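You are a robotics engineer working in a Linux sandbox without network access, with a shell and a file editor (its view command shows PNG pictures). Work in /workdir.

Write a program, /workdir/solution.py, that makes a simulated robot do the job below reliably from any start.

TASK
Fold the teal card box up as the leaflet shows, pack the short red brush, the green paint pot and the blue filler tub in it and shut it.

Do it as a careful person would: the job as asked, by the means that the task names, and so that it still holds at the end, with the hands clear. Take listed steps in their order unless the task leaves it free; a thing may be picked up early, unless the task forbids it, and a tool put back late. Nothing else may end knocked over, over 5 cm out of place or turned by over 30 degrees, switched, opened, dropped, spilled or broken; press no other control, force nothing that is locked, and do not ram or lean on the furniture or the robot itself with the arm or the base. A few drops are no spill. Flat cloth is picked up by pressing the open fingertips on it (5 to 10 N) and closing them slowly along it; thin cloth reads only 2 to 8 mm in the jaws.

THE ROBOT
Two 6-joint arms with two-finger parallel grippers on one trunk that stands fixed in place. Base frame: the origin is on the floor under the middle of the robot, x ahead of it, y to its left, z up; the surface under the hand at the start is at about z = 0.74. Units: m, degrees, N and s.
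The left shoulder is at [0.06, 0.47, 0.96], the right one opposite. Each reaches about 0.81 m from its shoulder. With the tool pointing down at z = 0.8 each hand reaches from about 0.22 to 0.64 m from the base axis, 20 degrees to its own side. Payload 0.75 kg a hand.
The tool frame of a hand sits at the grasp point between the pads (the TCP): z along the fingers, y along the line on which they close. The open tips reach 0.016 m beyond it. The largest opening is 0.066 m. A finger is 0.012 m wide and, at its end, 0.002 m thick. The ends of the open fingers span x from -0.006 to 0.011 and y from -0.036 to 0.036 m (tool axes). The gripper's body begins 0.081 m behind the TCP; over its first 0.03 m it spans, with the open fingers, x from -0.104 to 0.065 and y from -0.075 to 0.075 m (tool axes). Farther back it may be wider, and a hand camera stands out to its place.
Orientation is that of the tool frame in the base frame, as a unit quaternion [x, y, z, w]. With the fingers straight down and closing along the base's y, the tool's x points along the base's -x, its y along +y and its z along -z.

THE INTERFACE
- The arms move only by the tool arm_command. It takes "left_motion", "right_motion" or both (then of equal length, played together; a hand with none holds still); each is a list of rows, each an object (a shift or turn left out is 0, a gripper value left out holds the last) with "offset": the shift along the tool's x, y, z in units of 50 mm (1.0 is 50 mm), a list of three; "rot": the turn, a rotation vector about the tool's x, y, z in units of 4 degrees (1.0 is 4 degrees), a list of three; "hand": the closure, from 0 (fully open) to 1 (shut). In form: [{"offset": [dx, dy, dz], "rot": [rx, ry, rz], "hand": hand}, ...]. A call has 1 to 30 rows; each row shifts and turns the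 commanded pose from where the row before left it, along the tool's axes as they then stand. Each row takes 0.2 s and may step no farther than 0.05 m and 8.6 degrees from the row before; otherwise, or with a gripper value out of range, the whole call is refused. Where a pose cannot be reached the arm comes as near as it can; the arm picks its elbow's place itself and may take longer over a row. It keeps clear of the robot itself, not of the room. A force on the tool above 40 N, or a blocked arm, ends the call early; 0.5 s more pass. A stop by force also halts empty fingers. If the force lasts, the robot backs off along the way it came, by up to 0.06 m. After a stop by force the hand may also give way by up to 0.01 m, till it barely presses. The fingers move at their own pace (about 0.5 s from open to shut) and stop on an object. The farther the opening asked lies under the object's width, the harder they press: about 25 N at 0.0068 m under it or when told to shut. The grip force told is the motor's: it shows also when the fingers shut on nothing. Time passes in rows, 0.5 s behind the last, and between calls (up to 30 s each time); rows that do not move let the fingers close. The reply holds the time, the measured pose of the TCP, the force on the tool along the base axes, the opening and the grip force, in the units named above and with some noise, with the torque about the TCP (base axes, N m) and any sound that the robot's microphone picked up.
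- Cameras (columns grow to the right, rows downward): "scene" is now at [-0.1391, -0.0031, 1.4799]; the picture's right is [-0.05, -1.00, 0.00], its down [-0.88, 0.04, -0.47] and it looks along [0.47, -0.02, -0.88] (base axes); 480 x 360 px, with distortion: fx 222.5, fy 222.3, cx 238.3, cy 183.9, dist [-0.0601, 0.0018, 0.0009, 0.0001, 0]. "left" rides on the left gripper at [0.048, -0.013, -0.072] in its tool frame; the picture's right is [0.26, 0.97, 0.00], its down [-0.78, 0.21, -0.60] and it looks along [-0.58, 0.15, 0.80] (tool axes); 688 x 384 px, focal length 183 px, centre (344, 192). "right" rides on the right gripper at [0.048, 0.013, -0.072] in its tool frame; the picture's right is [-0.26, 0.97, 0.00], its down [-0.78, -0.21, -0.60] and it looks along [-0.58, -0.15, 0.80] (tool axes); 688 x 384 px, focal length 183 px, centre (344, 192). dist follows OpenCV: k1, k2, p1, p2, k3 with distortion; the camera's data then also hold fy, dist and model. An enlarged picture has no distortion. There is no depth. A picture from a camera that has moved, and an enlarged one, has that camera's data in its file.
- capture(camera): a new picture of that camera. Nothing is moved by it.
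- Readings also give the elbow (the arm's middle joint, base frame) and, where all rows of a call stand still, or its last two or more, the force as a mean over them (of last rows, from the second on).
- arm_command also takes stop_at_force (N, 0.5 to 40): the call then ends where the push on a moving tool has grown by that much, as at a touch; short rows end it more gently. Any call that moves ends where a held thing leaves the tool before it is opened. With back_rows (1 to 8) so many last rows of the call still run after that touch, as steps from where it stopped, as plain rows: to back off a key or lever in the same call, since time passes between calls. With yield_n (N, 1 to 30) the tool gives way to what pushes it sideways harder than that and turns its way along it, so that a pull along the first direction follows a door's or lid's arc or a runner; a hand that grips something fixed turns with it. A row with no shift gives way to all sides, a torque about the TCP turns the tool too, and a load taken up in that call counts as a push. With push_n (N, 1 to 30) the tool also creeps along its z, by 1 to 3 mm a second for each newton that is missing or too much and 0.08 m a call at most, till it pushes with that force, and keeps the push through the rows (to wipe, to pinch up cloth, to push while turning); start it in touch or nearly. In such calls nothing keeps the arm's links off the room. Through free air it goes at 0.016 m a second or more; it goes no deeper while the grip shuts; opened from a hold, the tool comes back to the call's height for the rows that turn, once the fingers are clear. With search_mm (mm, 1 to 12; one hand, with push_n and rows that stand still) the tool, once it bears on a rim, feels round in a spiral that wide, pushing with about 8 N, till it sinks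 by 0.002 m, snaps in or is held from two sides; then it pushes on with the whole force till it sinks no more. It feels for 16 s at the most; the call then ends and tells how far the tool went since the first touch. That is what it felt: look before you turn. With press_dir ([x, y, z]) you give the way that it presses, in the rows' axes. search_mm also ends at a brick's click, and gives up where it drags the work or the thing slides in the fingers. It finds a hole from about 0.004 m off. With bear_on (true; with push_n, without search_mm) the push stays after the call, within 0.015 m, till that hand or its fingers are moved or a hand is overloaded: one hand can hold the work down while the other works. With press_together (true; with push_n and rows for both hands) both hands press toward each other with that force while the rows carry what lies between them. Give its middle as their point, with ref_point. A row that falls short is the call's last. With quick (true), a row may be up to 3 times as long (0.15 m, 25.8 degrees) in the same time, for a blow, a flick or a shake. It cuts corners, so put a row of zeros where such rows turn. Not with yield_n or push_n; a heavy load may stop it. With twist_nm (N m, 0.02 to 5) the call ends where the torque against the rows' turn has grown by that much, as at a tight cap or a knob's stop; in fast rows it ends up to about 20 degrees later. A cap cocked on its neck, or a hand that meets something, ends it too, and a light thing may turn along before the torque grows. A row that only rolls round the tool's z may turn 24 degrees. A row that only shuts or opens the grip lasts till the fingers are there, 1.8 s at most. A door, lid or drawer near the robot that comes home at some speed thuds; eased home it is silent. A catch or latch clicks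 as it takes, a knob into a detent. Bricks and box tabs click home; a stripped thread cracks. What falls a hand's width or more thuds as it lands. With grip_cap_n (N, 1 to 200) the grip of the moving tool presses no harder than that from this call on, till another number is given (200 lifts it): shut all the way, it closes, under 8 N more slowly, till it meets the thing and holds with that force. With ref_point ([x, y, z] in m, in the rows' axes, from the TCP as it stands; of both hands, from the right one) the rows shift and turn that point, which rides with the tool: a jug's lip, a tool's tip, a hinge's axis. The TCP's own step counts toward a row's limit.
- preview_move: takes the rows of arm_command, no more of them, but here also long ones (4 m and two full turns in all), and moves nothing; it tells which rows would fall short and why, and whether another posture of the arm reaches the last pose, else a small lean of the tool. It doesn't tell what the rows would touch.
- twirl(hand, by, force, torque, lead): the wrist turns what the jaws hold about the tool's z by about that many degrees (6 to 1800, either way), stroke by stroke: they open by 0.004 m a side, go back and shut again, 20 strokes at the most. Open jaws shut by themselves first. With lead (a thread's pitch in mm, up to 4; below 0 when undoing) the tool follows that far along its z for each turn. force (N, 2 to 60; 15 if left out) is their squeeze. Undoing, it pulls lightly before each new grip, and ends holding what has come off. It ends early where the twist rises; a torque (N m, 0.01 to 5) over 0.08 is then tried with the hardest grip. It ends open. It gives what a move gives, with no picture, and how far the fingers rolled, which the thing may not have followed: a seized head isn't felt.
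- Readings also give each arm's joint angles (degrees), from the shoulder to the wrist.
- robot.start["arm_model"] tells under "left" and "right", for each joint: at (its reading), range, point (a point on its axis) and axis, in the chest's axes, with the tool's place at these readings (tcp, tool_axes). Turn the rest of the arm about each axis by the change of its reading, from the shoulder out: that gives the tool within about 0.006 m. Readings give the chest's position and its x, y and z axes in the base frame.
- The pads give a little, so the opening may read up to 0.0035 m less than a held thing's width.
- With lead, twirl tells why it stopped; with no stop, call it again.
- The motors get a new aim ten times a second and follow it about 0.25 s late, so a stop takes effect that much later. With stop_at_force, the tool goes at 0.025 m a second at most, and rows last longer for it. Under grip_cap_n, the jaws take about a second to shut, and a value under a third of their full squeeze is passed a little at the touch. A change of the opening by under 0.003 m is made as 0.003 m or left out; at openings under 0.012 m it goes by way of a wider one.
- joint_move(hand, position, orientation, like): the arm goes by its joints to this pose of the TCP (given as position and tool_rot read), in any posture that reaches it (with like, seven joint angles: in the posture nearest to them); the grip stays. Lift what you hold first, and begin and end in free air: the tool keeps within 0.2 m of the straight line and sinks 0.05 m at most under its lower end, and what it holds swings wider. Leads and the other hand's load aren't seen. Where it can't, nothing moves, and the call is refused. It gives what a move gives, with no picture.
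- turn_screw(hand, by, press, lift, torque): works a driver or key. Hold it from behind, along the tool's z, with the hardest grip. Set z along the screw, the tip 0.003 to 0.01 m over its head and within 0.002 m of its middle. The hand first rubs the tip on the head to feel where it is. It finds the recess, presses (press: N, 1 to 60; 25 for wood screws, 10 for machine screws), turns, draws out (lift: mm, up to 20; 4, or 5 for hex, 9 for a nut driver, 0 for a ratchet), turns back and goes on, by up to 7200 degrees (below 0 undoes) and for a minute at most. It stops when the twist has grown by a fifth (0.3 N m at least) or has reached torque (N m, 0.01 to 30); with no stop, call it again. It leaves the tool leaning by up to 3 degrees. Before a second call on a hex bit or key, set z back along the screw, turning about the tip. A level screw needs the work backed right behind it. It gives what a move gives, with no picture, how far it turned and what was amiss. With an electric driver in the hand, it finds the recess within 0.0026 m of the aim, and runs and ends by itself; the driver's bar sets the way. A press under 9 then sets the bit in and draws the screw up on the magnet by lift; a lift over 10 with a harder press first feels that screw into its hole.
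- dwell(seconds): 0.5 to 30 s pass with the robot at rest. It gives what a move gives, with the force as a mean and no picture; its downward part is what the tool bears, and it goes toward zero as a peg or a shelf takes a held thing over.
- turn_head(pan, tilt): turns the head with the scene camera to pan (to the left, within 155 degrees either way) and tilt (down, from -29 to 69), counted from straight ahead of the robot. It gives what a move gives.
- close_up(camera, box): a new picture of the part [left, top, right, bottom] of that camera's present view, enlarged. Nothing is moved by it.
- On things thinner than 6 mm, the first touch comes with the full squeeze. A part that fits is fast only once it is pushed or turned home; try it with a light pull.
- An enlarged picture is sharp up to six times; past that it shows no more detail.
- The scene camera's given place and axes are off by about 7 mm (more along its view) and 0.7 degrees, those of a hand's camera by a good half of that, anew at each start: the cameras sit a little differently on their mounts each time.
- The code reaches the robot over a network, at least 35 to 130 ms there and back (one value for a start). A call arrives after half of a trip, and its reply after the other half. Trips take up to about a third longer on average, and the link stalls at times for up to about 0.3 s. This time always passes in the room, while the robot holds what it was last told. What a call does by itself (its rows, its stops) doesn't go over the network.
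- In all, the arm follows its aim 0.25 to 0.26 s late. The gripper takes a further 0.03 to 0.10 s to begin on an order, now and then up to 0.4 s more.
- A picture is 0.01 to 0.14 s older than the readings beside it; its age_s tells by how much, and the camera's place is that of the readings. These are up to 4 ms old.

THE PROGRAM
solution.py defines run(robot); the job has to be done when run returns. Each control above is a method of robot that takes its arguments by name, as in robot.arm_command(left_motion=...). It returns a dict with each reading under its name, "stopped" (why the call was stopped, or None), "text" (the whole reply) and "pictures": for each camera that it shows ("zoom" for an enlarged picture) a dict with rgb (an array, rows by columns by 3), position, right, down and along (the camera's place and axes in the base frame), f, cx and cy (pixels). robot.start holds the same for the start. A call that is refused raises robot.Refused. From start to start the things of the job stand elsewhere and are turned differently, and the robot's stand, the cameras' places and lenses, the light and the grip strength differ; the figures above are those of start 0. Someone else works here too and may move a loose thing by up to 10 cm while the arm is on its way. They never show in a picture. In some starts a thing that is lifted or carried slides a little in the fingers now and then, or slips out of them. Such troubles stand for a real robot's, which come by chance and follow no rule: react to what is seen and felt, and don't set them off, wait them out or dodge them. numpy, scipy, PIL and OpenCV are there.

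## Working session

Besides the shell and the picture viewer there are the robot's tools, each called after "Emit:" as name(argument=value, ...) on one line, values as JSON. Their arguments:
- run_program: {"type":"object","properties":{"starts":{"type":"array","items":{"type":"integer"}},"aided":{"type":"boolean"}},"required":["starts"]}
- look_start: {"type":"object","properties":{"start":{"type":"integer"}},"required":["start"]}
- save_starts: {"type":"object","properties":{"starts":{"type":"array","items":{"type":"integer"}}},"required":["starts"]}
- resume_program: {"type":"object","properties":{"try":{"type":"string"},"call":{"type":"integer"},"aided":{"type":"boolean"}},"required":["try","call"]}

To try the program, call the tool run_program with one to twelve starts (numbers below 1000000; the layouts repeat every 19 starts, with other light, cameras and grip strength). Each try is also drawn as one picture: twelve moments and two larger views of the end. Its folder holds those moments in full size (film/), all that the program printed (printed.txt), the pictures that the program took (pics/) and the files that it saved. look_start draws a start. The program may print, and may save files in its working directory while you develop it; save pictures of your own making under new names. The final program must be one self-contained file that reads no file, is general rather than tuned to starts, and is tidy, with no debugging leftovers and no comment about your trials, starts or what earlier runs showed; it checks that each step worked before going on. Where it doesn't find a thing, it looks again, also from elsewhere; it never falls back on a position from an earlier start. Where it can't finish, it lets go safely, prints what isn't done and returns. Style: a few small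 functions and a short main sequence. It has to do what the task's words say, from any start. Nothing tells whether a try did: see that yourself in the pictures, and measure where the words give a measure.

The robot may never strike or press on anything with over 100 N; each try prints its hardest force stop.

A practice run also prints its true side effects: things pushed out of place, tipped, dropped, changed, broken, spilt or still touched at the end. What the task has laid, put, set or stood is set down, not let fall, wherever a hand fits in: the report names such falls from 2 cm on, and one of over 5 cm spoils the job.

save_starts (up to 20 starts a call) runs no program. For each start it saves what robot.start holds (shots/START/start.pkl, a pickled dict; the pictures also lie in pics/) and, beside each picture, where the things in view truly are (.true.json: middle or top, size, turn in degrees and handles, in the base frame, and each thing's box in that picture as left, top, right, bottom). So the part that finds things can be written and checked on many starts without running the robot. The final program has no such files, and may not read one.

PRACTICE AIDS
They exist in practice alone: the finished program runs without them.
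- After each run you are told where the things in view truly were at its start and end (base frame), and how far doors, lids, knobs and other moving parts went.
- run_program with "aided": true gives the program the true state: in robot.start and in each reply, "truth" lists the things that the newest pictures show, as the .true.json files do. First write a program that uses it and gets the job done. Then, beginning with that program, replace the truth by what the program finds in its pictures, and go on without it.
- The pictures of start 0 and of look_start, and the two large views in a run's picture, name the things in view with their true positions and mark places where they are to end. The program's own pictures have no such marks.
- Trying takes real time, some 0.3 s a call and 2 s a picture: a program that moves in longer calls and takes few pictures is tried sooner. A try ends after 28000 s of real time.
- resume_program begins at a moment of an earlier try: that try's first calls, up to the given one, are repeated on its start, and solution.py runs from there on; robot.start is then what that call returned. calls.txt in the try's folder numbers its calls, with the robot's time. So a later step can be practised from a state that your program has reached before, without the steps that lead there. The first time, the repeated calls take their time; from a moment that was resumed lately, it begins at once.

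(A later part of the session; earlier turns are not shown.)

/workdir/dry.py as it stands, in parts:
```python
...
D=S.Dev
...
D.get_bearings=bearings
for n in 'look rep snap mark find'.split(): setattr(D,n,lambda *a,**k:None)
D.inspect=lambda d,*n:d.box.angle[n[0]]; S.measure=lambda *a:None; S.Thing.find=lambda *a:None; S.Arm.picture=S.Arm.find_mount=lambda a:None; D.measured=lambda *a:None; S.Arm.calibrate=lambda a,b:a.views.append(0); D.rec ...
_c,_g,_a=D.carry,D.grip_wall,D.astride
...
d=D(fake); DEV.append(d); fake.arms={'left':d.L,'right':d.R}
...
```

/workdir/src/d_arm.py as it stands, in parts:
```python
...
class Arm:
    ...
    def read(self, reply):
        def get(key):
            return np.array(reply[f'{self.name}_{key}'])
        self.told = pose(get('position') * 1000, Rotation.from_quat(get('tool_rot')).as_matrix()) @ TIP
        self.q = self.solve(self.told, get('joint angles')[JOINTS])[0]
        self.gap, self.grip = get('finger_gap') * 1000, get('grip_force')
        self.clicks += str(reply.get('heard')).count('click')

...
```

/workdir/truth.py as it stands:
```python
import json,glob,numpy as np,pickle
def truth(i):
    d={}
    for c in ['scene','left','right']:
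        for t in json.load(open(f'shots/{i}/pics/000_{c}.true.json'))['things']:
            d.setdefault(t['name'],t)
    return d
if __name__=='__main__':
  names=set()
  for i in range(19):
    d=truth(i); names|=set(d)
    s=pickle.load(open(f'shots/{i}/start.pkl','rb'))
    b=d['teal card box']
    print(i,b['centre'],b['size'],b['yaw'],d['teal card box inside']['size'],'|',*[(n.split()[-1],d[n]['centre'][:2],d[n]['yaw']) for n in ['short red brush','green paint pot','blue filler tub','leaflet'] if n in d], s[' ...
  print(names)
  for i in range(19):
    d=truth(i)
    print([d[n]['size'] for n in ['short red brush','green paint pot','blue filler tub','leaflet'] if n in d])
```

```bash
cd /workdir && cat src/d_arm.py src/a_geo.py
```

```text
# ---------------------------------------------------------------- arms

TIP = pose((2.5, 0, 16))
DOWN = aim((0, 0, 0), -Z, Y)
JOINTS = [0, 1, 3, 4, 5, 6]
STIFFNESS = np.array([1.35, 4.7, 3.5, 0.55, 2.1, 0.4])


class Step:
    """A pose of the fingertips, the opening, the force exerted at a point of the hand, and a twist (N mm)."""

    def __init__(self, T, gap=None, force=(0, 0, 0), at=(0, 0, 0), twist=(0, 0, 0)):
        self.T, self.gap = T, gap
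        self.force, self.at, self.twist = np.array([force, at, twist], float)


class Arm:
    """An arm with a model of its soft joints and of how far their readings are off."""

    def __init__(self, robot, name):
        self.robot, self.name, self.side = robot, name, 1 if name == 'left' else -1
        model, chest = robot.start['arm_model'][name], np.array(robot.start['chest position'])
        self.at, self.range = np.array(model['at'])[JOINTS], np.array(model['range'])[JOINTS]
        self.points, self.axes = (np.array(model['point'])[JOINTS] + chest) * 1000, unit(np.array(model['axis'])[JOINTS])
        self.home = pose((model['tcp'] + chest) * 1000, orthonormal(np.array(model['tool_axes']).T)) @ TIP
        self.error, self.lead, self.views, self.clicks = np.zeros(12), np.zeros(6), [], 0
        self.read(robot.start)
        self.aimed = self.q
        self.lose_command()
        self.mount, self.mount_found, self.gains = inv(self.told) @ Picture(robot.start['pictures'][name]).T, False, 1

    def chain(self, q):
        T, points, axes = np.eye(4), [], []
        for point, axis, angle in zip(self.points, self.axes, q - self.at):
            points.append(apply(T, point))
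            axes.append(T[:3, :3] @ axis)
            T = T @ about(point, axis, angle)
        return T @ self.home, np.array(points), np.array(axes)

    def solve(self, T, q):
        for _ in range(40):
            F, points, axes = self.chain(q)
            e = difference(F, T) * [1, 1, 1, 3, 3, 3]
            if np.linalg.norm(e) < 0.02:
                break
            J = np.vstack([np.cross(axes, F[:3, 3] - points).T * np.pi / 180, 3 * axes.T])
            step = np.linalg.solve(J.T @ J + 1e-3 * np.eye(6), J.T @ e)
            q = np.clip(q + step / max(1, abs(step).max() / 20), *self.range.T)
        return q, np.linalg.norm(e)

    def base(self, error):
        return about(np.array([350.0, 0, TABLE]), np.r_[error[9:11], 0], 1) @ pose(error[6:9])

    def true_pose(self, q, error=None):
        error = self.error if error is None else error
        return self.base(error) @ self.chain(q + error[:6])[0]

    def joints_for(self, T, q):
        q, miss = self.solve(inv(self.base(self.error)) @ T, q + self.error[:6])
        if miss > 1:
            raise Trouble(f'the {self.name} hand cannot reach {T[:3, 3].round()}')
        return q - self.error[:6]

    def posture(self, T):
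        """Joints for a pose, with the elbow up and the wrist bent down."""
        swing = -self.side * heading(T[:3, 3] - 216 * T[:3, 2] - self.points[0])
        roll = (swing + self.side * (heading(T[:3, 1]) - 90) + 180) % 360 - 180
        return self.joints_for(T, np.array([swing, 15, 85, 0, 75, roll]))

    def overreach(self, T):
        """How much farther from the shoulder than is good a pose puts the wrist."""
        return max(0, np.linalg.norm(T[:3, 3] - 216 * T[:3, 2] - self.points[1]) - 580)

    def read(self, reply):
        def get(key):
            return np.array(reply[f'{self.name}_{key}'])
        self.told = pose(get('position') * 1000, Rotation.from_quat(get('tool_rot')).as_matrix()) @ TIP
        self.q = self.solve(self.told, get('joint angles')[JOINTS])[0]
        self.gap, self.grip = get('finger_gap') * 1000, get('grip_force')
        self.clicks += str(reply.get('heard')).count('click')

    def lose_command(self):
        """Estimate the commanded pose, which a stop leaves unknown."""
        self.command, self.drift = self.chain(self.q - 0.85 * self.slack(self.q)[0])[0], np.inf

    @property
    def T(self):
        return self.true_pose(self.q)

    @property
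    def goal(self):
        return self.true_pose(self.aimed)

    def slack(self, q):
        """How far each joint sags under the arm's weight, and how far it trails for friction."""
        F, p, axes = self.chain(q)
        hand = F[:3, 3] - 130 * F[:3, 2]

        def lever(j, point):
            return np.cross(point - p[j], -Z) @ axes[j] / 100
        shoulder = 0.8 * lever(1, (p[1] + p[2]) / 2) + 0.8 * lever(1, (p[2] + p[4]) / 2) + lever(1, hand)
        sag = np.array([0, 0.07 + 0.137 * shoulder, 0.4, 0.6 * lever(3, hand), 0.06 + 0.43 * lever(4, hand), 0])
        return sag, np.array([0.33, 0.2 + 0.06 * abs(shoulder), 0.48, 0.25, 0.2, 0.35])

    def command_for(self, step):
        """The pose to ask for, so that the soft joints come to the step's pose and exert its force."""
        q = self.joints_for(step.T, self.aimed)
        self.lead, self.aimed = np.clip(self.lead + (q - self.aimed) * 12, -1, 1), q
        sag, play = self.slack(q)
        F, points, axes = self.chain(q)
        torque = (np.cross(axes, apply(F, step.at) - points) @ step.force + axes @ step.twist) / 1000
        return self.chain(np.clip(q - sag + play * self.lead + torque / STIFFNESS, *self.range.T))[0]

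    def rows_to(self, command, gap, count):
        start, rows = self.command @ inv(TIP), []
        poses = [between(start, command @ inv(TIP), i / count) for i in range(count + 1)]
        for A, B in zip(poses, poses[1:]):
            shift = inv(A) @ B
            rows.append({'offset': list(shift[:3, 3] / 50), 'rot': list(rotvec(shift[:3, :3]) / 4)})
            if gap is not None:
                rows[-1]['hand'] = float(np.clip(1 - gap / 66, 0, 1))
        self.command, self.drift = command, self.drift + count
        return rows

    def follow(self, steps):
        play({self: steps})

    def go(self, *poses, gap=None, step=25):
        poses = [self.goal, *poses]
        self.follow([Step(T, gap) for A, B in zip(poses, poses[1:]) for T in line(A, B, step)])

    def route(self, T, gap=None, height=75):
        """Up to a height over the table, across by the joints, and down to the pose."""
        def lifted(P):
            return raised(P, max(0, TABLE + height - P[2, 3]))
        up, over = lifted(self.goal), lifted(T)
        start, end = self.joints_for(up, self.aimed), self.posture(over)
        count = int(max(abs(end - start).max() / 7, distance(up, over) / 35)) + 2
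        across = [lifted(self.true_pose(q)) for q in np.linspace(start, end, count)[1:]]
        return [Step(P) for P in line(self.goal, up, 20)] + [Step(P, gap) for P in across + line(over, T, 20)]

    def travel(self, T, gap=None, height=75):
        self.follow(self.route(T, gap, height))

    def way_out(self):
        """Stop pressing, open a little, and back out along the fingers."""
        return [Step(self.goal, max(self.gap, 30))] * 3 + [Step(self.goal @ pose(-h * Z)) for h in (4, 12, 25, 45)]

    def withdraw(self):
        self.follow(self.way_out())

    def jump(self, T):
        """Go to a pose by the joints, after which the commanded pose is known again."""
        q = self.posture(T)
        tcp = self.chain(q)[0] @ inv(TIP)
        self.read(self.robot.joint_move(hand=self.name, position=list(tcp[:3, 3] / 1000), like=list(np.insert(q, 2, 0)),
                                        orientation=list(Rotation.from_matrix(tcp[:3, :3]).as_quat())))
        self.aimed, self.command, self.drift = q, tcp @ TIP, 0

    def picture(self):
        pic = Picture(self.robot.capture(camera=self.name)['pictures'][self.name], self.gains)
        pic.T = self.T @ self.mount
        return pic

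    def find_mount(self):
        """Correct the hand camera's colours by the card, and its place by the corners of the fingertips seen against it."""
        data = self.robot.close_up(camera=self.name, box=[244, 110, 444, 222])['pictures']['zoom']
        self.gains = TEAL / np.median(data['rgb'][:, 280:400], (0, 1))
        pic = Picture(data, self.gains)
        dark = np.all([image < share * np.median(image[:, 280:400]) for image, share in ((pic.teal, 0.55), (pic.rgb[..., 1], 0.85))], 0)
        labels = cv2.connectedComponents(cv2.morphologyEx(dark.astype(np.uint8), cv2.MORPH_OPEN, np.ones((3, 3))))[1]
        corners, found = np.array([[x, y * self.gap / 2, 0] for y in (-1, 1) for x in (5, -5)]), []
        for sign in -1, 1:
            column, row = pic.pixel(np.array([0, sign * (self.gap / 2 + 2), -14]), self.mount).astype(int).clip(30)
            patch = labels[row - 30:row + 30, column - 30:column + 30]
            if not patch.any():
                return
            points = np.argwhere(labels == np.bincount(patch[patch > 0]).argmax())[:, ::-1]
            for across, down in ((1, -0.7), (1, 0.28)) if sign != self.side else ((0.5, -0.8), (1, -0.15)):
                reach = points @ unit([-sign * across, down])
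                found.append(points[reach > reach.max() - 0.7].mean(0))
        fit = least_squares(lambda x: (pic.pixel(corners, pose(x) @ self.mount) - found).ravel(), np.zeros(3), loss='soft_l1')
        print(self.name, 'mount', fit.x.round(1), fit.fun.round(1))  #dev
        if abs(fit.fun).max() < 7 and np.linalg.norm(fit.x) < 14:
            self.mount, self.mount_found = pose(fit.x) @ self.mount, True

    def calibrate(self, blank):
        """Learn where the hand truly is from its camera's view of the flat blank."""
        pic = self.picture()
        fit = locate_camera(pic, pic.T, blank, (30, 20, 12, 8, 5, 3, 2, 2))
        if fit:
            spread = np.linalg.inv(fit[1]) * 6 + np.diag([0.4, 0.4, 0.4, 0.15, 0.15, 0.15]) ** 2
            self.views.append((self.q, fit[0], np.linalg.cholesky(np.linalg.inv(spread)).T))
            before = difference(self.T, fit[0] @ inv(self.mount))  #dev
            self.refit()
            print(self.name, 'view', fit[2], before.round(1), difference(self.T, fit[0] @ inv(self.mount)).round(1))  #dev
        else: print(self.name, 'view FAILED')  #dev

    def refit(self):
        """Fit the joints' errors and the base's to the views, leaving out those that disagree with the rest."""
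        prior = np.array([1.5, 1, 1, 2.5, 2.5, 2.5, 10, 10, 10, 0.5, 0.5, 1])

        def miss(error):
            out = [error / prior]
            for q, camera, weight in self.views:
                D = inv(self.true_pose(q, error) @ self.mount) @ camera
                out.append(weight @ np.r_[D[:3, 3], rotvec(D[:3, :3])])
            return np.concatenate(out)
        self.error = least_squares(miss, np.zeros(12), loss='soft_l1', f_scale=2).x
        gaps = [distance(self.true_pose(q) @ self.mount, camera) for q, camera, _ in self.views]
        if max(gaps, default=0) > 7:
            print('DROPPED view', gaps)  #dev
            del self.views[np.argmax(gaps)]
            self.refit()


def play(paths):
    """Take one arm or both through their steps, in time with each other."""
    arms, before, length = list(paths), [arm.aimed for arm in paths], max(map(len, paths.values()), default=0)
    try:
        todo = [[(arm.command_for(step), step.gap) for arm, step in zip(arms, steps)]
                for steps in zip(*(path + path[-1:] * (length - len(path)) for path in paths.values()))]
    except Trouble:
        for arm, q in zip(arms, before):
            arm.aimed = q
        raise
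    while todo:
        rows, done = [], []
        for i, targets in enumerate(todo):
            count = max(len(line(arm.command @ inv(TIP), T @ inv(TIP), 48, 8.4)) for arm, (T, _) in zip(arms, targets))
            if rows and len(rows) + count > 30:
                break
            rows += zip(*(arm.rows_to(T, gap, count) for arm, (T, gap) in zip(arms, targets)))
            done += [i + 1] * count
        reply = arms[0].robot.arm_command(**{f'{arm.name}_motion': list(part) for arm, part in zip(arms, zip(*rows))})
        short = max(map(float, re.findall(r'short by ([\d.]+) m', reply['text'])), default=0)
        stop = reply['stopped'] or 'out of reach' * (short > 0.02)
        for arm in arms:
            arm.read(reply)
            arm.drift += 1e5 * short
            if stop:
                arm.lose_command()
        if stop and 'left the tool' not in stop:
            for arm in arms:
                arm.aimed = arm.q
            raise Trouble(f'a move fell short: {stop}')
        todo = todo[done[int(stop.split()[3]) - 1] - 1 if stop else done[-1]:]

import re
from contextlib import suppress
from itertools import cycle

import cv2
import numpy as np
from scipy.ndimage import map_coordinates
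from scipy.optimize import least_squares
from scipy.spatial import ConvexHull
from scipy.spatial.transform import Rotation


class Trouble(Exception):
    """A move or a step did not come off."""


# ---------------------------------------------------------------- geometry (mm, degrees)

TABLE = 740.0
X, Y, Z = np.eye(3)


def cos(degrees):
    return np.cos(np.radians(degrees))


def sin(degrees):
    return np.sin(np.radians(degrees))


def unit(v):
    return np.asarray(v, float) / np.linalg.norm(v, axis=-1, keepdims=True)


def heading(v):
    return np.degrees(np.arctan2(v[1], v[0]))


def turn(axis, degrees):
    return Rotation.from_rotvec(np.asarray(axis, float) * np.radians(degrees)).as_matrix()


def rotvec(R):
    return Rotation.from_matrix(R).as_rotvec(degrees=True)


def orthonormal(R):
    U, _, V = np.linalg.svd(R)
    return U @ V


def pose(p=(0, 0, 0), R=np.eye(3)):
    T = np.eye(4)
    T[:3, :3], T[:3, 3] = R, p
    return T


def on_table(x, y, yaw=0):
    return pose((x, y, TABLE), turn(Z, yaw))


def about(point, axis, degrees):
    R = turn(axis, degrees)
    return pose(point - R @ np.asarray(point, float), R)


def aim(p, fingers, closing):
    z = unit(fingers)
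    y = unit(closing - z * (z @ closing))
    return pose(p, np.array([np.cross(y, z), y, z]).T)


def inv(T):
    return pose(-T[:3, :3].T @ T[:3, 3], T[:3, :3].T)


def apply(T, P):
    return np.asarray(P, float) @ T[:3, :3].T + T[:3, 3]


def nudge(x):
    return pose(x[:3], turn(x[3:6], 1))


def raised(T, height):
    return pose(height * Z) @ T


def difference(A, B):
    return np.r_[B[:3, 3] - A[:3, 3], rotvec(B[:3, :3] @ A[:3, :3].T)]


def distance(A, B):
    return np.linalg.norm(B[:3, 3] - A[:3, 3])


def between(A, B, t):
    d = difference(A, B) * t
    return pose(A[:3, 3] + d[:3], turn(d[3:], 1) @ A[:3, :3])


def line(A, B, step, swing=6):
    n = int(max(distance(A, B) / step, np.linalg.norm(difference(A, B)[3:]) / swing)) + 1
    return [between(A, B, (i + 1) / n) for i in range(n)]


def keyed(*keys):
    """Rows of numbers running evenly from key to key; each key but the first begins with its count of rows."""
    rows = [np.array(keys[0], float)]
    for count, *key in keys[1:]:
        rows += list(np.linspace(rows[-1], key, count + 1)[1:])
    return rows
```

```bash
cd /workdir && cat src/b_box.py src/c_vis.py
```

```text
# ---------------------------------------------------------------- the box

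CARD = 2.8
FAR, NEAR = 'far', 'near'


def panels():
    """Each panel's parent, a point on its crease, the way it extends from there, and its outline in the flat blank."""
    def mirrored(half):
        return half + [(-u, v) for u, v in half[::-1]]

    table = {
        'base': (None, None, None, mirrored([(86.5, 86.5), (86.5, -86.5)])),
        'front wall': ('base', (0, 86.5), (0, 1), mirrored([(88, 131.8), (88, 86.5)])),
        'wall top': ('front wall', (0, 131.8), (0, 1), mirrored([(84, 138.5), (84, 131.8)])),
        'inner wall': ('wall top', (0, 138.5), (0, 1), mirrored(
            [(29.5, 183.5), (31, 186.5), (63.5, 186.5), (65, 183.5), (81.3, 183.5), (84, 138.5)])),
        'back wall': ('base', (0, -86.5), (0, -1), mirrored([(86, -86.5), (86, -131.4)])),
        'lid': ('back wall', (0, -131.4), (0, -1), mirrored([(82.2, -131.4), (82.2, -295)])),
        'flap': ('lid', (0, -295), (0, -1), mirrored([(77, -295), (65.2, -331.5)]))}
    for where, s in (FAR, 1), (NEAR, -1):
        for name, parent, (u, v), (du, dv), outline in [
                ('side', 'base', (86.5, 0), (1, 0), [(86.5, 85), (131.7, 85), (131.7, -84.5), (86.5, -84.5)]),
                ('front ear', f'{where} side', (86.5, 83.3), (0, 1),
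                 [(89.5, 144), (120, 144), (130, 124), (130, 83.3), (89.5, 83.3)]),
                ('back ear', f'{where} side', (86.5, -83), (0, -1),
                 [(89.5, -83), (130, -83), (130, -117), (120, -136), (89.5, -136)]),
                ('wing', 'lid', (81.9, -213), (1, 0),
                 [(81.9, -138), (95, -143.5), (105, -156), (118.6, -179), (118.6, -274), (81.9, -288)])]:
            table[f'{where} {name}'] = parent, (s * u, v), (s * du, dv), [(s * a, b) for a, b in outline][::s]
    return table


PANELS = panels()
SLOTS = [[(30, 83.3), (30, 79), (65.5, 79), (65.5, 83.3)][::-1], [(-30, 83.3), (-30, 79), (-65.5, 79), (-65.5, 83.3)]]


def rim(outline, hole=False):
    """Points along an outline of the flat blank, each with the direction that leads off the card."""
    corners, points = np.array(outline, float), []
    sense = np.sign(cv2.contourArea(corners.astype(np.float32), True)) * (-1 if hole else 1)
    for a, b in zip(corners, np.roll(corners, -1, 0)):
        t = unit(b - a)
        points += [[*(a + t * s), 0, sense * t[1], -sense * t[0], 0] for s in np.arange(3, np.linalg.norm(b - a) - 2.9, 3)]
    return np.array(points)


RIMS = {name: rim(panel[3]) for name, panel in PANELS.items()}
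RIMS['base'] = np.vstack([rim(slot, True) for slot in SLOTS])
HULLS = {name: ConvexHull(panel[3]).equations for name, panel in PANELS.items()}


def family(name):
    return [name] + [member for child, panel in PANELS.items() if panel[0] == name for member in family(child)]


def extent(name):
    """How far a panel reaches from its crease."""
    _, point, way, outline = PANELS[name]
    return ((np.array(outline) - point) @ way).max()


class Box:
    """Where the box stands and how far each crease is bent."""

    def __init__(self, T):
        self.T, self.angle = T, dict.fromkeys(list(PANELS)[1:], 0.0)

    def is_at(self, T, reach, swing):
        return distance(self.T, T) < reach and abs(difference(self.T, T)[5]) < swing

    def with_lid(self, wall, lid):
        box, wing = Box(self.T), 88 if wall > 80 else 62
        box.angle = {**self.angle, 'back wall': wall, 'lid': lid, 'far wing': wing, 'near wing': wing}
        return box

    @staticmethod
    def flat_crease(name):
        _, point, way, _ = PANELS[name]
        return pose((*point, CARD / 2), np.array([[*way, 0], [-way[1], way[0], 0], Z]).T)

    def crease(self, name):
        """Frame on the crease: x toward the unbent panel, z to the inside of the box."""
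        return self.panel(PANELS[name][0]) @ self.flat_crease(name)

    def panel(self, name):
        if name == 'base':
            return self.T
        return self.crease(name) @ pose(R=turn(-Y, self.angle[name])) @ inv(self.flat_crease(name))

    def face(self, name, eye):
        """The frame of that face of a panel which is turned to the eye."""
        T = self.panel(name)
        return T @ pose(CARD * (apply(inv(T), eye)[2] > 0) * Z)

    def outlines(self, eye):
        return [apply(self.face(name, eye), [(u, v, 0) for u, v in panel[3]]) for name, panel in PANELS.items()]

    def covers(self, eye, P, own):
        """Whether a panel other than a point's own lies between the eye and the point."""
        hit = np.zeros(len(P), bool)
        for name, hull in HULLS.items():
            back = inv(self.panel(name))
            start, ends = apply(back, eye) - CARD / 2 * Z, apply(back, P) - CARD / 2 * Z
            share = start[2] / (start[2] - ends[:, 2] + 1e-9)
            through = (start + share[:, None] * (ends - start))[:, :2]
            hit |= (own != name) & (share > 0) & (share < 1) & ((through @ hull[:, :2].T + hull[:, 2]).max(1) < 0)
        return hit

    def edges(self, eye, names=tuple(PANELS), cut=False):
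        """Visible points where the teal faces end, or on the brown cut, with the ways off the card and along it."""
        parts, own = [], []
        for name in names:
            T, points = self.panel(name) @ pose(CARD / 2 * Z) if cut else self.face(name, eye), RIMS[name]
            parts.append([apply(T, points[:, :3]), points[:, 3:] @ T[:3, :3].T, np.cross(points[:, 3:], Z) @ T[:3, :3].T])
            own += [name] * len(points)
        edges = np.concatenate(parts, 1)
        return edges[:, ~self.covers(eye, edges[0], np.array(own))]

# ---------------------------------------------------------------- pictures

TEAL = np.array([83, 155, 167])


def tint(rgb):
    teal = rgb[..., 1:].mean(-1) - rgb[..., 0]
    return teal / (teal + 2 * rgb[..., 0] + 20)


class Picture:
    def __init__(self, data, gains=1, correction=np.eye(4)):
        axes = orthonormal(np.array([data['right'], data['down'], data['along']]).T)
        self.T = pose(np.array(data['position']) * 1000, axes) @ correction
        self.f = np.array([data['f'], data.get('fy', data['f'])])
        self.c = np.array([data['cx'], data['cy']]) - 0.5
        self.k = data.get('dist', [0, 0])
        self.rgb = cv2.GaussianBlur(data['rgb'].astype(np.float32), (0, 0), 0.8) * np.float32(gains)
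        self.teal = self.rgb[..., 1:].mean(-1) - self.rgb[..., 0]
        self.tint = tint(self.rgb)

    def pixel(self, P, T=None):
        P = apply(inv(self.T if T is None else T), P)
        x = P[..., :2] / np.maximum(P[..., 2:], 1)
        r = np.minimum((x ** 2).sum(-1, keepdims=True), 3)
        return x * (1 + self.k[0] * r + self.k[1] * r * r) * self.f + self.c

    def inside(self, p, margin=4):
        h, w = self.teal.shape
        return (p[..., 0] > margin) & (p[..., 0] < w - 1 - margin) & (p[..., 1] > margin) & (p[..., 1] < h - 1 - margin)

    def across(self, edges, T=None):
        """Pixels of edge points, and the unit steps in the picture that lead off the card."""
        P, off, along = edges
        p = self.pixel(P, T)
        t = unit(self.pixel(P + along, T) - p + 1e-9)
        n = np.stack([-t[:, 1], t[:, 0]], 1)
        return p, n * np.sign(((self.pixel(P + off, T) - p) * n).sum(1))[:, None]


def sample(image, p):
    return map_coordinates(image, [p[..., 1], p[..., 0]], order=1, mode='nearest')


def teal_ends(pic, T, edges, reach):
    """For each edge point, the place within reach (pixels) where the teal ends most sharply."""
    p, n = pic.across(edges, T)
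    s = np.arange(-reach - 2, reach + 2.1, 0.5)
    path = p[:, None] + s[:, None] * n[:, None]
    teal, hue = sample(pic.teal, path), sample(pic.tint, path)
    drop = (teal[:, :-4] - teal[:, 4:]) * (hue[:, :-4] > 0.16)
    i, k = np.arange(len(p)), drop.argmax(1).clip(1, len(s) - 6)
    a, b, c = drop[i, k - 1], drop[i, k], drop[i, k + 1]
    off = s[k + 2] + 0.25 * (a - c) / np.minimum(a - 2 * b + c, -1e-6)
    ok = pic.inside(p) & (apply(inv(T), edges[0])[:, 2] > 30) & (abs(off) < reach + 0.5)
    ok &= (b > 8) & (hue[i, k] - hue[i, k + 4] > 0.08)
    if reach > 5:
        ok &= sample(pic.tint, p + (off + 5)[:, None] * n) < 0.1
    return ok, p + off[:, None] * n, n


def fit_edges(pic, camera, count, edges, reaches):
    """The numbers x for which camera(x) sees the edges where the picture has them, their information, and the hits."""
    x = np.zeros(count)
    for reach in reaches:
        ok, found, n = teal_ends(pic, camera(x), edges, reach)
        if ok.sum() < 25:
            return None

        def miss(x):
            return ((pic.pixel(edges[0, ok], camera(x)) - found[ok]) * n[ok]).sum(1)
        for _ in range(4):
            r = miss(x)
            J = np.stack([(miss(x + e * 0.01) - r) / 0.01 for e in np.eye(count)], 1)
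            w = 1 / (1 + (r / (reach / 5 + 0.1)) ** 2)
            information = J.T @ (J * w[:, None])
            x = x - np.linalg.solve(information + np.eye(count) * reach * 0.01, J.T @ (w * r))
    return x, information, abs(r) < 1


def locate_camera(pic, T, blank, reaches):
    """The camera's pose and its information matrix from a view of the flat blank, starting at a guess T."""
    edges = blank.edges(T[:3, 3])
    edges = edges[:, ~blank.covers(T[:3, 3], edges[0] + 3 * edges[1] - 2 * Z, '') | (abs(apply(inv(blank.T), edges[0])[:, 1] - 81) < 3)]
    fit = fit_edges(pic, lambda x: T @ nudge(x), 6, edges, reaches)
    return (T @ nudge(fit[0]), fit[1], fit[2].sum()) if fit and fit[2].mean() > 0.75 and fit[2].sum() > 115 else None


def plan(pic, centre, half, height=0, step=3):
    """A picture laid onto a level plane: the points of a square grid, and their colours."""
    ticks = np.arange(-(half // step), half // step + 1) * step
    points = np.stack(np.broadcast_arrays(centre[0] + ticks[:, None], centre[1] + ticks, TABLE + height), -1)
    return points, cv2.remap(pic.rgb, pic.pixel(points).astype(np.float32), None, cv2.INTER_LINEAR)


def white_balance(pic):
    """The gains that give the card, which is the least red of all that is large on the table, its own colour."""
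    rgb = plan(pic, (400, -130), 250)[1].reshape(-1, 3)
    rgb = rgb[rgb[:, 1] > 0.45 * np.percentile(rgb[:, 1], 90)]
    return TEAL / np.median(rgb[tint(rgb) > np.percentile(tint(rgb), 95) - 0.08], 0)


def bare(rgb):
    """Where the light wood of the table shows."""
    light = 3 * rgb[..., 1] - 2 * rgb[..., 2]
    return (light > 0.7 * np.percentile(light[rgb[..., 1] > 0], 85)) & (tint(rgb) < 0.1)


def card_or_table(rgb):
    """1 for card, -1 for table, and next to nothing for what may hide either."""
    return np.clip((tint(rgb) - 0.1) / 0.1, -0.1, 1) - 0.9 * bare(rgb).astype(np.float32)


def fill(shape, polygons):
    mask = np.zeros(shape, np.float32)
    for polygon in polygons:
        cv2.fillPoly(mask, [np.round(polygon * 16).astype(np.int32)], 1, shift=4)
    return mask


def search_box(pic, box, reach, turns):
    """The pose within reach and turns of the expected one at which the box's silhouette covers the most card."""
    step, half, eye, expected = 4, 380, pic.T[:3, 3], box.T
    points, rgb = plan(pic, expected[:3, 3], half + reach, 0, step)
    evidence, middle, best = card_or_table(rgb), points[half // step:-(half // step), half // step:-(half // step)], None
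    for degrees in turns:
        box.T = expected @ pose(R=turn(Z, degrees))
        shadows = [eye + (P - eye) * (TABLE - eye[2]) / (P[:, 2:] - eye[2]) for P in box.outlines(eye)]
        template = fill((2 * half // step + 1,) * 2, [(P - expected[:3, 3] + half)[:, 1::-1] / step for P in shadows])
        scores = cv2.matchTemplate(evidence, template, cv2.TM_CCORR) / template.sum()
        if best is None or scores.max() > best[0]:
            best = scores.max(), pose(middle.reshape(-1, 3)[scores.argmax()], box.T[:3, :3])
    box.T = expected
    return best[1]


def refine_box(pic, box, guess):
    """How many edge points agree with the picture, and at which pose near a guess they do."""
    def moved(x):
        return guess @ nudge([x[0], x[1], 0, 0, 0, x[2]])
    expected, box.T = box.T, guess
    edges, box.T = box.edges(pic.T[:3, 3]), expected
    fit = fit_edges(pic, lambda x: guess @ inv(moved(x)) @ pic.T, 3, edges, (7, 5, 3, 2, 2))
    return (fit[2].sum(), moved(fit[0])) if fit else (0, guess)


def locate_box(pic, box, reach, swing):
    """Put the box where the picture shows it, within a reach and swing of where it was; False if it doesn't show."""
    coarse = search_box(pic, box, reach, range(-swing, swing + 1, 3))
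    near, *far = (refine_box(pic, box, guess) for guess in [box.T] + [coarse @ pose(v * Y) for v in (0, -6, 6)])
    hits, T = max([near] + [fit for fit in far if 0.95 * fit[0] > near[0]], key=lambda fit: fit[0])
    if hits >= 60:
        box.T = T
    return hits >= 60


def measure(pic, box, name, angles, margin=15):
    """Set a crease to the angle at which silhouette and cut edges fit best, if that beats the expected one by a margin."""
    eye, evidence = pic.T[:3, 3], card_or_table(pic.rgb)
    lines = np.clip(cv2.morphologyEx(pic.tint, cv2.MORPH_BLACKHAT, np.ones((7, 7))) / 0.15 - 0.25, -0.25, 1)
    scale = (pic.f[0] / np.linalg.norm(box.T[:3, 3] - eye)) ** 2
    angles, scores = [box.angle[name], *angles], []
    for box.angle[name] in angles:
        P, off, _ = box.edges(eye, family(name), cut=True)
        facing = np.clip((unit(eye - P) * off).sum(1), 0, 1)
        covered = (evidence * fill(evidence.shape, [pic.pixel(P) for P in box.outlines(eye)])).sum() / scale
        scores.append(covered + 16 * facing @ sample(lines, pic.pixel(P)))
    scores[0] += margin
    box.angle[name] = angles[np.argmax(scores)]
    return max(scores)


def table_edges(pic):
    """How near to the robot and how far to its left the table is seen to reach."""
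    points, rgb = plan(pic, (400, 280), 220)
    x, y, wood = points[:, 0, 0], points[0, :, 1], bare(rgb) | (tint(rgb) > 0.2)
    near = x[np.argmax(wood[:, y < 260].mean(1) > 0.5)] + 8
    return near, y[wood[(x > near) & (x < near + 200)].mean(0) > 0.4].max() - 5


# ---------------------------------------------------------------- the things to pack

def blobs(image, least):
    """The masks of the patches that stand out at one of several levels and have at least so many pixels."""
    for level in 0.3, 0.5, 0.7:
        mask = cv2.morphologyEx((image > level).astype(np.uint8), cv2.MORPH_OPEN, np.ones((5, 5)))
        _, labels, stats, _ = cv2.connectedComponentsWithStats(mask)
        for label in 1 + np.flatnonzero(stats[1:, cv2.CC_STAT_AREA] > least):
            yield labels == label


class Thing:
    """One of the things to pack: its size, the colour that marks it and its place in the box."""

    def __init__(self, name, length, width, height, place, colour):
        self.name, self.length, self.width, self.height, self.place, self.colour = name, length, width, height, place, colour
        self.long, self.opening, self.T, self.set_down = length > width, min(width + 22, 66), None, False

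    def hold(self, nod):
        """The pose of the fingertips that hold it, in its own frame."""
        return pose((12 if self.long else 16) * Z, turn(-Y, nod)) @ DOWN @ pose(8 * Z)

    def spine(self, T):
        """Points whose circles of the thing's width make up its outline."""
        return apply(T, np.outer(np.linspace(-0.5, 0.5, 7) * (self.length - self.width), X))[:, :2]

    def low_parts(self, T, nod=0):
        """Where the open fingers come down beside it and, with a hand that leans far, the hand's camera."""
        return apply(T, [(x, s * (self.opening / 2 + 3), 0) for s in (-1, 1) for x in (0, -90 * (nod > 30))])[:, None, :2]

    def find(self, pic, around, half):
        """Where in a square the thing stands, judged by its coloured lid or handle; None if that isn't seen."""
        step, long = 1.5, self.long
        points, rgb = plan(pic, around, half, self.height - 5, step)
        member = np.clip(self.colour(*np.moveaxis(np.log(rgb + 8), -1, 0)), 0, 1)
        wanted, found = np.array([19, 60] if long else [self.width] * 2), []
        for blob in blobs(member, 600 / step ** 2):
            spread, axes = np.linalg.eigh(np.cov(points[blob][:, :2].T))
            misfit = abs(np.log(np.sqrt(spread * (12 if long else 16)) / wanted)).max()
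            found.append((misfit - member[blob].mean() / 3, points[blob].mean(0), heading(axes[:, 1]) * long))
        if not found or min(f[0] for f in found) > 0.15:
            return None
        _, middle, yaw = min(found, key=lambda f: f[0])
        if not long:
            return on_table(*middle[:2])
        ways = [on_table(*middle[:2], yaw + flip) for flip in (0, 180)]
        return max(ways, key=lambda T: self.ferrule(pic, T)) @ pose(27 * X)

    @staticmethod
    def ferrule(pic, T):
        """How clearly a grey strip beyond the handle's end stands out from its surroundings, and is no other thing."""
        def strip(image, y):
            return sample(image, pic.pixel(apply(T, [(x, y, 11) for x in range(38, 84, 2)])))
        red, green, blue = np.moveaxis(np.log(pic.rgb + 8), -1, 0)
        contrast = np.minimum(*(abs(strip(blue - red, 0) - strip(blue - red, y)) for y in (-24, 24)))
        coloured = strip(green - red, 0) > 0.15
        return contrast[:8] @ ~coloured[:8] - 0.1 * coloured.sum()


def things():
    return [Thing('red brush', 119, 24, 17, (0, -42), lambda r, g, b: (r - np.maximum(g, b)) / 0.4 - 2 * abs(g - b)),
            Thing('blue tub', 50, 50, 28, (36, 16), lambda r, g, b: np.minimum(b - g - 0.12, g - r) / 0.25),
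            Thing('green pot', 42, 42, 34, (-36, 16),
                  lambda r, g, b: np.min([g - r - 0.03, 0.42 - (g - r), 2 * (g - b) + 0.08, g - 4.3], 0) / 0.18)]
```

```bash
cd /workdir && python3 - <<'E'
s=open('dry.py').read()
s=s.replace("'look rep snap mark find'.split()","'look glance rep snap mark find'.split()")
s=s.replace("D.inspect=lambda d,*n:d.box.angle[n[0]];","D.inspect=lambda d,*n:d.box.angle[n[0]]; D.inspect_lid=lambda d:d.box.angle['lid']+d.box.angle['back wall'];")
open('dry.py','w').write(s)
E
./mk 99 && (./dry.py 127 & ./dry.py 3; wait)
```

```text
##### 127
  !! left carry:1282/carry:87 platform=17 q [ 54.  19. 134. -32.  22.  83.]
  !! left carry:1285/carry:87 platform=17 q [ 54.   9. 133. -22.  32.  72.]
pin height 3.0
  !! left haul:967/fetch:989/bring:1328/prepare:1370 body-box=4far side q [ 51.  55.  66.  35.  38. -65.]
pin height -1.0
  !! left pry:1021/break_in:1032 platform=14 q [ 45.  54.  69.  39.  42. -76.]
  !! left pry:1021/break_in:1032 platform=15 J5=8 q [ 54.  62.  52.  29.  42. -54.]
  !! left break_in:1034 J5=12 q [ 54.  62.  52.  29.  42. -54.]
  !! left break_in:1039 J5=12 q [ 54.  62.  52.  29.  42. -54.]
 time 976
##### 3
pin height 2.0
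pin height -1.0
  !! right travel:622/pry:1020/break_in:1032 platform=18 q [ 65.  36.  94. -12.  47.  -1.]
  !! left pry:1021/break_in:1032 platform=14 q [ 45.  54.  69.  39.  42. -76.]
pin height 3.0
  !! right travel:622/pry:1020/break_in:1032 platform=13 q [ 57.  22. 122. -15.  32.  -9.]
  !! left pry:1021/break_in:1032 platform=10 J5=6 q [ 55.  63.  49.  27.  43. -51.]
  !! left break_in:1034 J5=10 q [ 55.  63.  49.  27.  43. -51.]
  !! left break_in:1039 J5=10 q [ 55.  63.  49.  27.  43. -51.]
  !! left break_in:1044 J5=11 q [ 55.  63.  49.  27.  43. -51.]
  !! right go:609/sweep:1056 platform=17 q [ 54.  22. 126.  -5.  22. -32.]
  !! left sweep:1057 platform=18 q [ 55.  63.  49.  27.  43. -51.]
 time 961
```

Emit:
run_program(starts=[127,141,153,156,155,157,150,144,145,146,147,148], aided=true)

```text
start 127: the program ran to its end; ended at 973 s after 490 calls; force stops 0; side effects: none; picture: runs/068_start127/film.png
truly, at the start (base frame, m): teal card box middle [0.373, -0.129, 0.741], turned 176.0 degrees; short red brush middle [0.351, 0.24, 0.748], turned -40.0 degrees; teal card box inside top [0.373, -0.13, 0.743], turned 176.0 degrees; green paint pot middle [0.451, 0.106, 0.757], turned -49.0 degrees; blue filler tub middle [0.454, 0.214, 0.754], turned 169.0 degrees; teal card box front wall middle [0.379, -0.02, 0.741], turned to -0.0 degrees (shut 90.0, open 0.0); teal card box right side middle [0.264, -0.122, 0.741], turned to 0.0 degrees (shut 90.0, open 0.0); teal card box wall top middle [0.381, 0.006, 0.741], turned to -0.0 degrees (shut 90.0, open 0.0); teal card box right front ear middle [0.271, -0.01, 0.741], turned to -0.0 degrees (shut 90.0, open 0.0); teal card box inner wall middle [0.383, 0.032, 0.741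], turned to 0.0 degrees (shut 90.0, open 0.0); teal card box left side middle [0.482, -0.135, 0.741], turned to 0.0 degrees (shut 90.0, open 0.0); teal card box left front ear middle [0.488, -0.024, 0.741], turned to -0.0 degrees (shut 90.0, open 0.0); teal card box back wall middle [0.366, -0.238, 0.741], turned to -0.0 degrees (shut 90.0, open 0.0); teal card box right back ear middle [0.257, -0.23, 0.741], turned to 0.0 degrees (shut 90.0, open 0.0); teal card box left back ear middle [0.475, -0.244, 0.741], turned to 0.0 degrees (shut 90.0, open 0.0); leaflet middle [0.628, 0.066, 0.873], turned -84.0 degrees
truly, at the end (base frame, m): teal card box middle [0.35, -0.019, 0.741], turned 172.0 degrees; short red brush middle [0.342, -0.068, 0.751], turned -9.0 degrees; teal card box inside top [0.35, -0.021, 0.743], turned 172.0 degrees; green paint pot middle [0.316, -0.002, 0.76], turned -58.0 degrees; leaflet middle [0.626, -0.43, 0.873], turned 90.0 degrees; teal card box back wall middle [0.339, -0.105, 0.764], turned to 90.5 degrees (shut 90.0, open 0.0); teal card box right back ear middle [0.278, -0.093, 0.764], turned to 90.0 degrees (shut 90.0, open 0.0); teal card box wall top middle [0.362, 0.064, 0.787], turned to 81.7 degrees (shut 90.0, open 0.0); teal card box front wall middle [0.362, 0.067, 0.764], turned to 89.4 degrees (shut 90.0, open 0.0); teal card box inner wall middle [0.361, 0.06, 0.765], turned to 97.3 degrees (shut 90.0, open 0.0); teal card box lid flap middle [0.361, 0.057, 0.762], turned to 88.8 degrees (shut 90.0, open 0.0); teal card box lid middle [0.35, -0.024, 0.784], turned to 91.6 degrees (shut 90.0, open 0.0); teal card box left lid wing middle [0.432, -0.033, 0.766], turned to 87.6 degrees (shut 90.0, open 0.0); teal card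 box right lid wing middle [0.268, -0.01, 0.766], turned to 87.6 degrees (shut 90.0, open 0.0); teal card box left side middle [0.436, -0.031, 0.764], turned to 89.3 degrees (shut 90.0, open 0.0); teal card box right side middle [0.264, -0.007, 0.764], turned to 89.3 degrees (shut 90.0, open 0.0)
truly, parts that move: teal card box front wall turns from 90 (shut) to 0 (open) degrees: -0 at the start, -0 to 90.2 on the way, 89.4 at the end; teal card box right side turns from 90 (shut) to 0 (open) degrees: 0 at the start, 0 to 149 on the way, 89.3 at the end; teal card box wall top turns from 90 (shut) to 0 (open) degrees: -0 at the start, -0 to 98.2 on the way, 81.7 at the end; teal card box right front ear turns from 90 (shut) to 0 (open) degrees: -0 at the start, -38.5 to 150.9 on the way, 89.6 at the end; teal card box inner wall turns from 90 (shut) to 0 (open) degrees: 0 at the start, 0 to 109.4 on the way, 97.3 at the end; teal card box left side turns from 90 (shut) to 0 (open) degrees: 0 at the start, 0 to 148.6 on the way, 89.3 at the end; teal card box left front ear turns from 90 (shut) to 0 (open) degrees: -0 at the start, -36.1 to 146.9 on the way, 89.6 at the end; teal card box back wall turns from 90 (shut) to 0 (open) degrees: -0 at the start, -0.6 to 90.6 on the way, 90.5 at the end

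start 141: the program ran to its end; ended at 979 s after 483 calls; force stops 0; side effects: none; picture: runs/068_start141/film.png
truly, at the start (base frame, m): teal card box middle [0.401, -0.11, 0.741], turned 158.0 degrees; short red brush middle [0.446, 0.276, 0.748], turned 110.0 degrees; teal card box inside top [0.401, -0.112, 0.743], turned 158.0 degrees; green paint pot middle [0.55, 0.143, 0.757], turned -6.0 degrees; blue filler tub middle [0.322, 0.141, 0.754], turned 46.0 degrees; teal card box right side middle [0.3, -0.07, 0.741], turned to 0.0 degrees (shut 90.0, open 0.0); teal card box right front ear middle [0.342, 0.034, 0.741], turned to -0.0 degrees (shut 90.0, open 0.0); teal card box front wall middle [0.442, -0.009, 0.741], turned to -0.0 degrees (shut 90.0, open 0.0); teal card box right back ear middle [0.26, -0.171, 0.741], turned to 0.0 degrees (shut 90.0, open 0.0); teal card box back wall middle [0.361, -0.212, 0.741], turned to -0.0 degrees (shut 90.0, open 0.0); teal card box wall top middle [0.452, 0.015, 0.741], turned to -0.0 degrees (shut 90.0, open 0.0); teal card box inner wall middle [0.461, 0.039, 0.741], turned to 0.0 degrees (shut 90.0, open 0.0); teal card box left side middle [0.503, -0.151, 0.741], turned to 0.0 degrees (shut 90.0, open 0.0); teal card box left front ear middle [0.544, -0.047, 0.741], turned to -0.0 degrees (shut 90.0, open 0.0); teal card box left back ear middle [0.462, -0.252, 0.741], turned to 0.0 degrees (shut 90.0, open 0.0); teal card box right lid wing middle [0.229, -0.274, 0.741], turned to 0.0 degrees (shut 90.0, open 0.0)
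truly, at the end (base frame, m): teal card box middle [0.341, -0.016, 0.741], turned 171.0 degrees; green paint pot middle [0.306, 0.002, 0.76], turned -15.0 degrees; teal card box back wall middle [0.327, -0.101, 0.764], turned to 90.5 degrees (shut 90.0, open 0.0); teal card box right back ear middle [0.267, -0.089, 0.764], turned to 90.0 degrees (shut 90.0, open 0.0); teal card box wall top middle [0.354, 0.066, 0.787], turned to 82.9 degrees (shut 90.0, open 0.0); teal card box front wall middle [0.355, 0.07, 0.764], turned to 89.4 degrees (shut 90.0, open 0.0); leaflet middle [0.676, -0.38, 0.873], turned 90.0 degrees; teal card box inner wall middle [0.354, 0.063, 0.765], turned to 96.2 degrees (shut 90.0, open 0.0); teal card box lid flap middle [0.353, 0.059, 0.764], turned to 89.4 degrees (shut 90.0, open 0.0); teal card box lid middle [0.34, -0.021, 0.784], turned to 90.9 degrees (shut 90.0, open 0.0); teal card box left lid wing middle [0.422, -0.031, 0.767], turned to 87.5 degrees (shut 90.0, open 0.0); teal card box left side middle [0.427, -0.03, 0.764], turned to 89.2 degrees (shut 90.0, open 0.0); teal card box right lid wing middle [0.259, -0.005, 0.767], turned to 87.5 degrees (shut 90.0, open 0.0)
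truly, parts that move: teal card box right side turns from 90 (shut) to 0 (open) degrees: 0 at the start, 0 to 148.8 on the way, 88.9 at the end; teal card box right front ear turns from 90 (shut) to 0 (open) degrees: -0 at the start, -37.3 to 149.4 on the way, 89.6 at the end; teal card box front wall turns from 90 (shut) to 0 (open) degrees: -0 at the start, -0.1 to 90.6 on the way, 89.4 at the end; teal card box right back ear turns from 90 (shut) to 0 (open) degrees: 0 at the start, -37.3 to 150.1 on the way, 90 at the end; teal card box back wall turns from 90 (shut) to 0 (open) degrees: -0 at the start, -0.3 to 90.6 on the way, 90.5 at the end; teal card box wall top turns from 90 (shut) to 0 (open) degrees: -0 at the start, -0 to 98.4 on the way, 82.9 at the end; teal card box inner wall turns from 90 (shut) to 0 (open) degrees: 0 at the start, 0 to 100.4 on the way, 96.2 at the end; teal card box left side turns from 90 (shut) to 0 (open) degrees: 0 at the start, 0 to 147.6 on the way, 89.2 at the end

start 153: the program ran to its end; ended at 1014 s after 487 calls; force stops 0; side effects: none; picture: runs/068_start153/film.png
truly, at the start (base frame, m): teal card box middle [0.436, -0.287, 0.741], turned 176.0 degrees; short red brush middle [0.428, 0.09, 0.748], turned -137.0 degrees; teal card box inside top [0.436, -0.289, 0.743], turned 176.0 degrees; green paint pot middle [0.549, -0.044, 0.757], turned 83.0 degrees; blue filler tub middle [0.458, -0.015, 0.754], turned -176.0 degrees; teal card box right side middle [0.327, -0.28, 0.741], turned to 0.0 degrees (shut 90.0, open 0.0); teal card box back wall middle [0.428, -0.396, 0.741], turned to -0.0 degrees (shut 90.0, open 0.0); teal card box right back ear middle [0.32, -0.388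, 0.741], turned to 0.0 degrees (shut 90.0, open 0.0); teal card box front wall middle [0.443, -0.178, 0.741], turned to -0.0 degrees (shut 90.0, open 0.0); teal card box left side middle [0.545, -0.294, 0.741], turned to 0.0 degrees (shut 90.0, open 0.0); teal card box right front ear middle [0.335, -0.168, 0.741], turned to -0.0 degrees (shut 90.0, open 0.0); teal card box wall top middle [0.445, -0.152, 0.741], turned to -0.0 degrees (shut 90.0, open 0.0); teal card box left back ear middle [0.537, -0.403, 0.741], turned to 0.0 degrees (shut 90.0, open 0.0); teal card box inner wall middle [0.447, -0.127, 0.741], turned to 0.0 degrees (shut 90.0, open 0.0); teal card box left front ear middle [0.552, -0.183, 0.741], turned to -0.0 degrees (shut 90.0, open 0.0); teal card box lid middle [0.421, -0.5, 0.741], turned to 0.0 degrees (shut 90.0, open 0.0)
truly, at the end (base frame, m): teal card box middle [0.339, -0.014, 0.741], turned 170.0 degrees; teal card box inside top [0.339, -0.015, 0.743], turned 170.0 degrees; green paint pot middle [0.305, 0.004, 0.76], turned 131.0 degrees; teal card box back wall middle [0.324, -0.099, 0.764], turned to 90.5 degrees (shut 90.0, open 0.0); teal card box right back ear middle [0.265, -0.085, 0.764], turned to 90.0 degrees (shut 90.0, open 0.0); teal card box wall top middle [0.354, 0.069, 0.787], turned to 82.5 degrees (shut 90.0, open 0.0); teal card box front wall middle [0.354, 0.072, 0.764], turned to 89.4 degrees (shut 90.0, open 0.0); teal card box inner wall middle [0.353, 0.065, 0.765], turned to 96.5 degrees (shut 90.0, open 0.0); teal card box lid flap middle [0.353, 0.062, 0.762], turned to 88.8 degrees (shut 90.0, open 0.0); leaflet middle [0.676, -0.53, 0.873], turned 90.0 degrees; teal card box lid middle [0.339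, -0.018, 0.783], turned to 91.6 degrees (shut 90.0, open 0.0); teal card box left lid wing middle [0.42, -0.03, 0.766], turned to 87.6 degrees (shut 90.0, open 0.0); teal card box left side middle [0.425, -0.029, 0.764], turned to 89.8 degrees (shut 90.0, open 0.0)
truly, parts that move: teal card box right side turns from 90 (shut) to 0 (open) degrees: 0 at the start, 0 to 146.5 on the way, 88.9 at the end; teal card box back wall turns from 90 (shut) to 0 (open) degrees: -0 at the start, -0.5 to 90.6 on the way, 90.5 at the end; teal card box right back ear turns from 90 (shut) to 0 (open) degrees: 0 at the start, -27.9 to 150.1 on the way, 90 at the end; teal card box front wall turns from 90 (shut) to 0 (open) degrees: -0 at the start, -0.1 to 90.6 on the way, 89.4 at the end; teal card box left side turns from 90 (shut) to 0 (open) degrees: 0 at the start, 0 to 155.5 on the way, 89.8 at the end; teal card box right front ear turns from 90 (shut) to 0 (open) degrees: -0 at the start, -27.9 to 148.4 on the way, 89.6 at the end; teal card box wall top turns from 90 (shut) to 0 (open) degrees: -0 at the start, -0 to 98.4 on the way, 82.5 at the end; teal card box left back ear turns from 90 (shut) to 0 (open) degrees: 0 at the start, -60.9 to 154.1 on the way, 90.3 at the end

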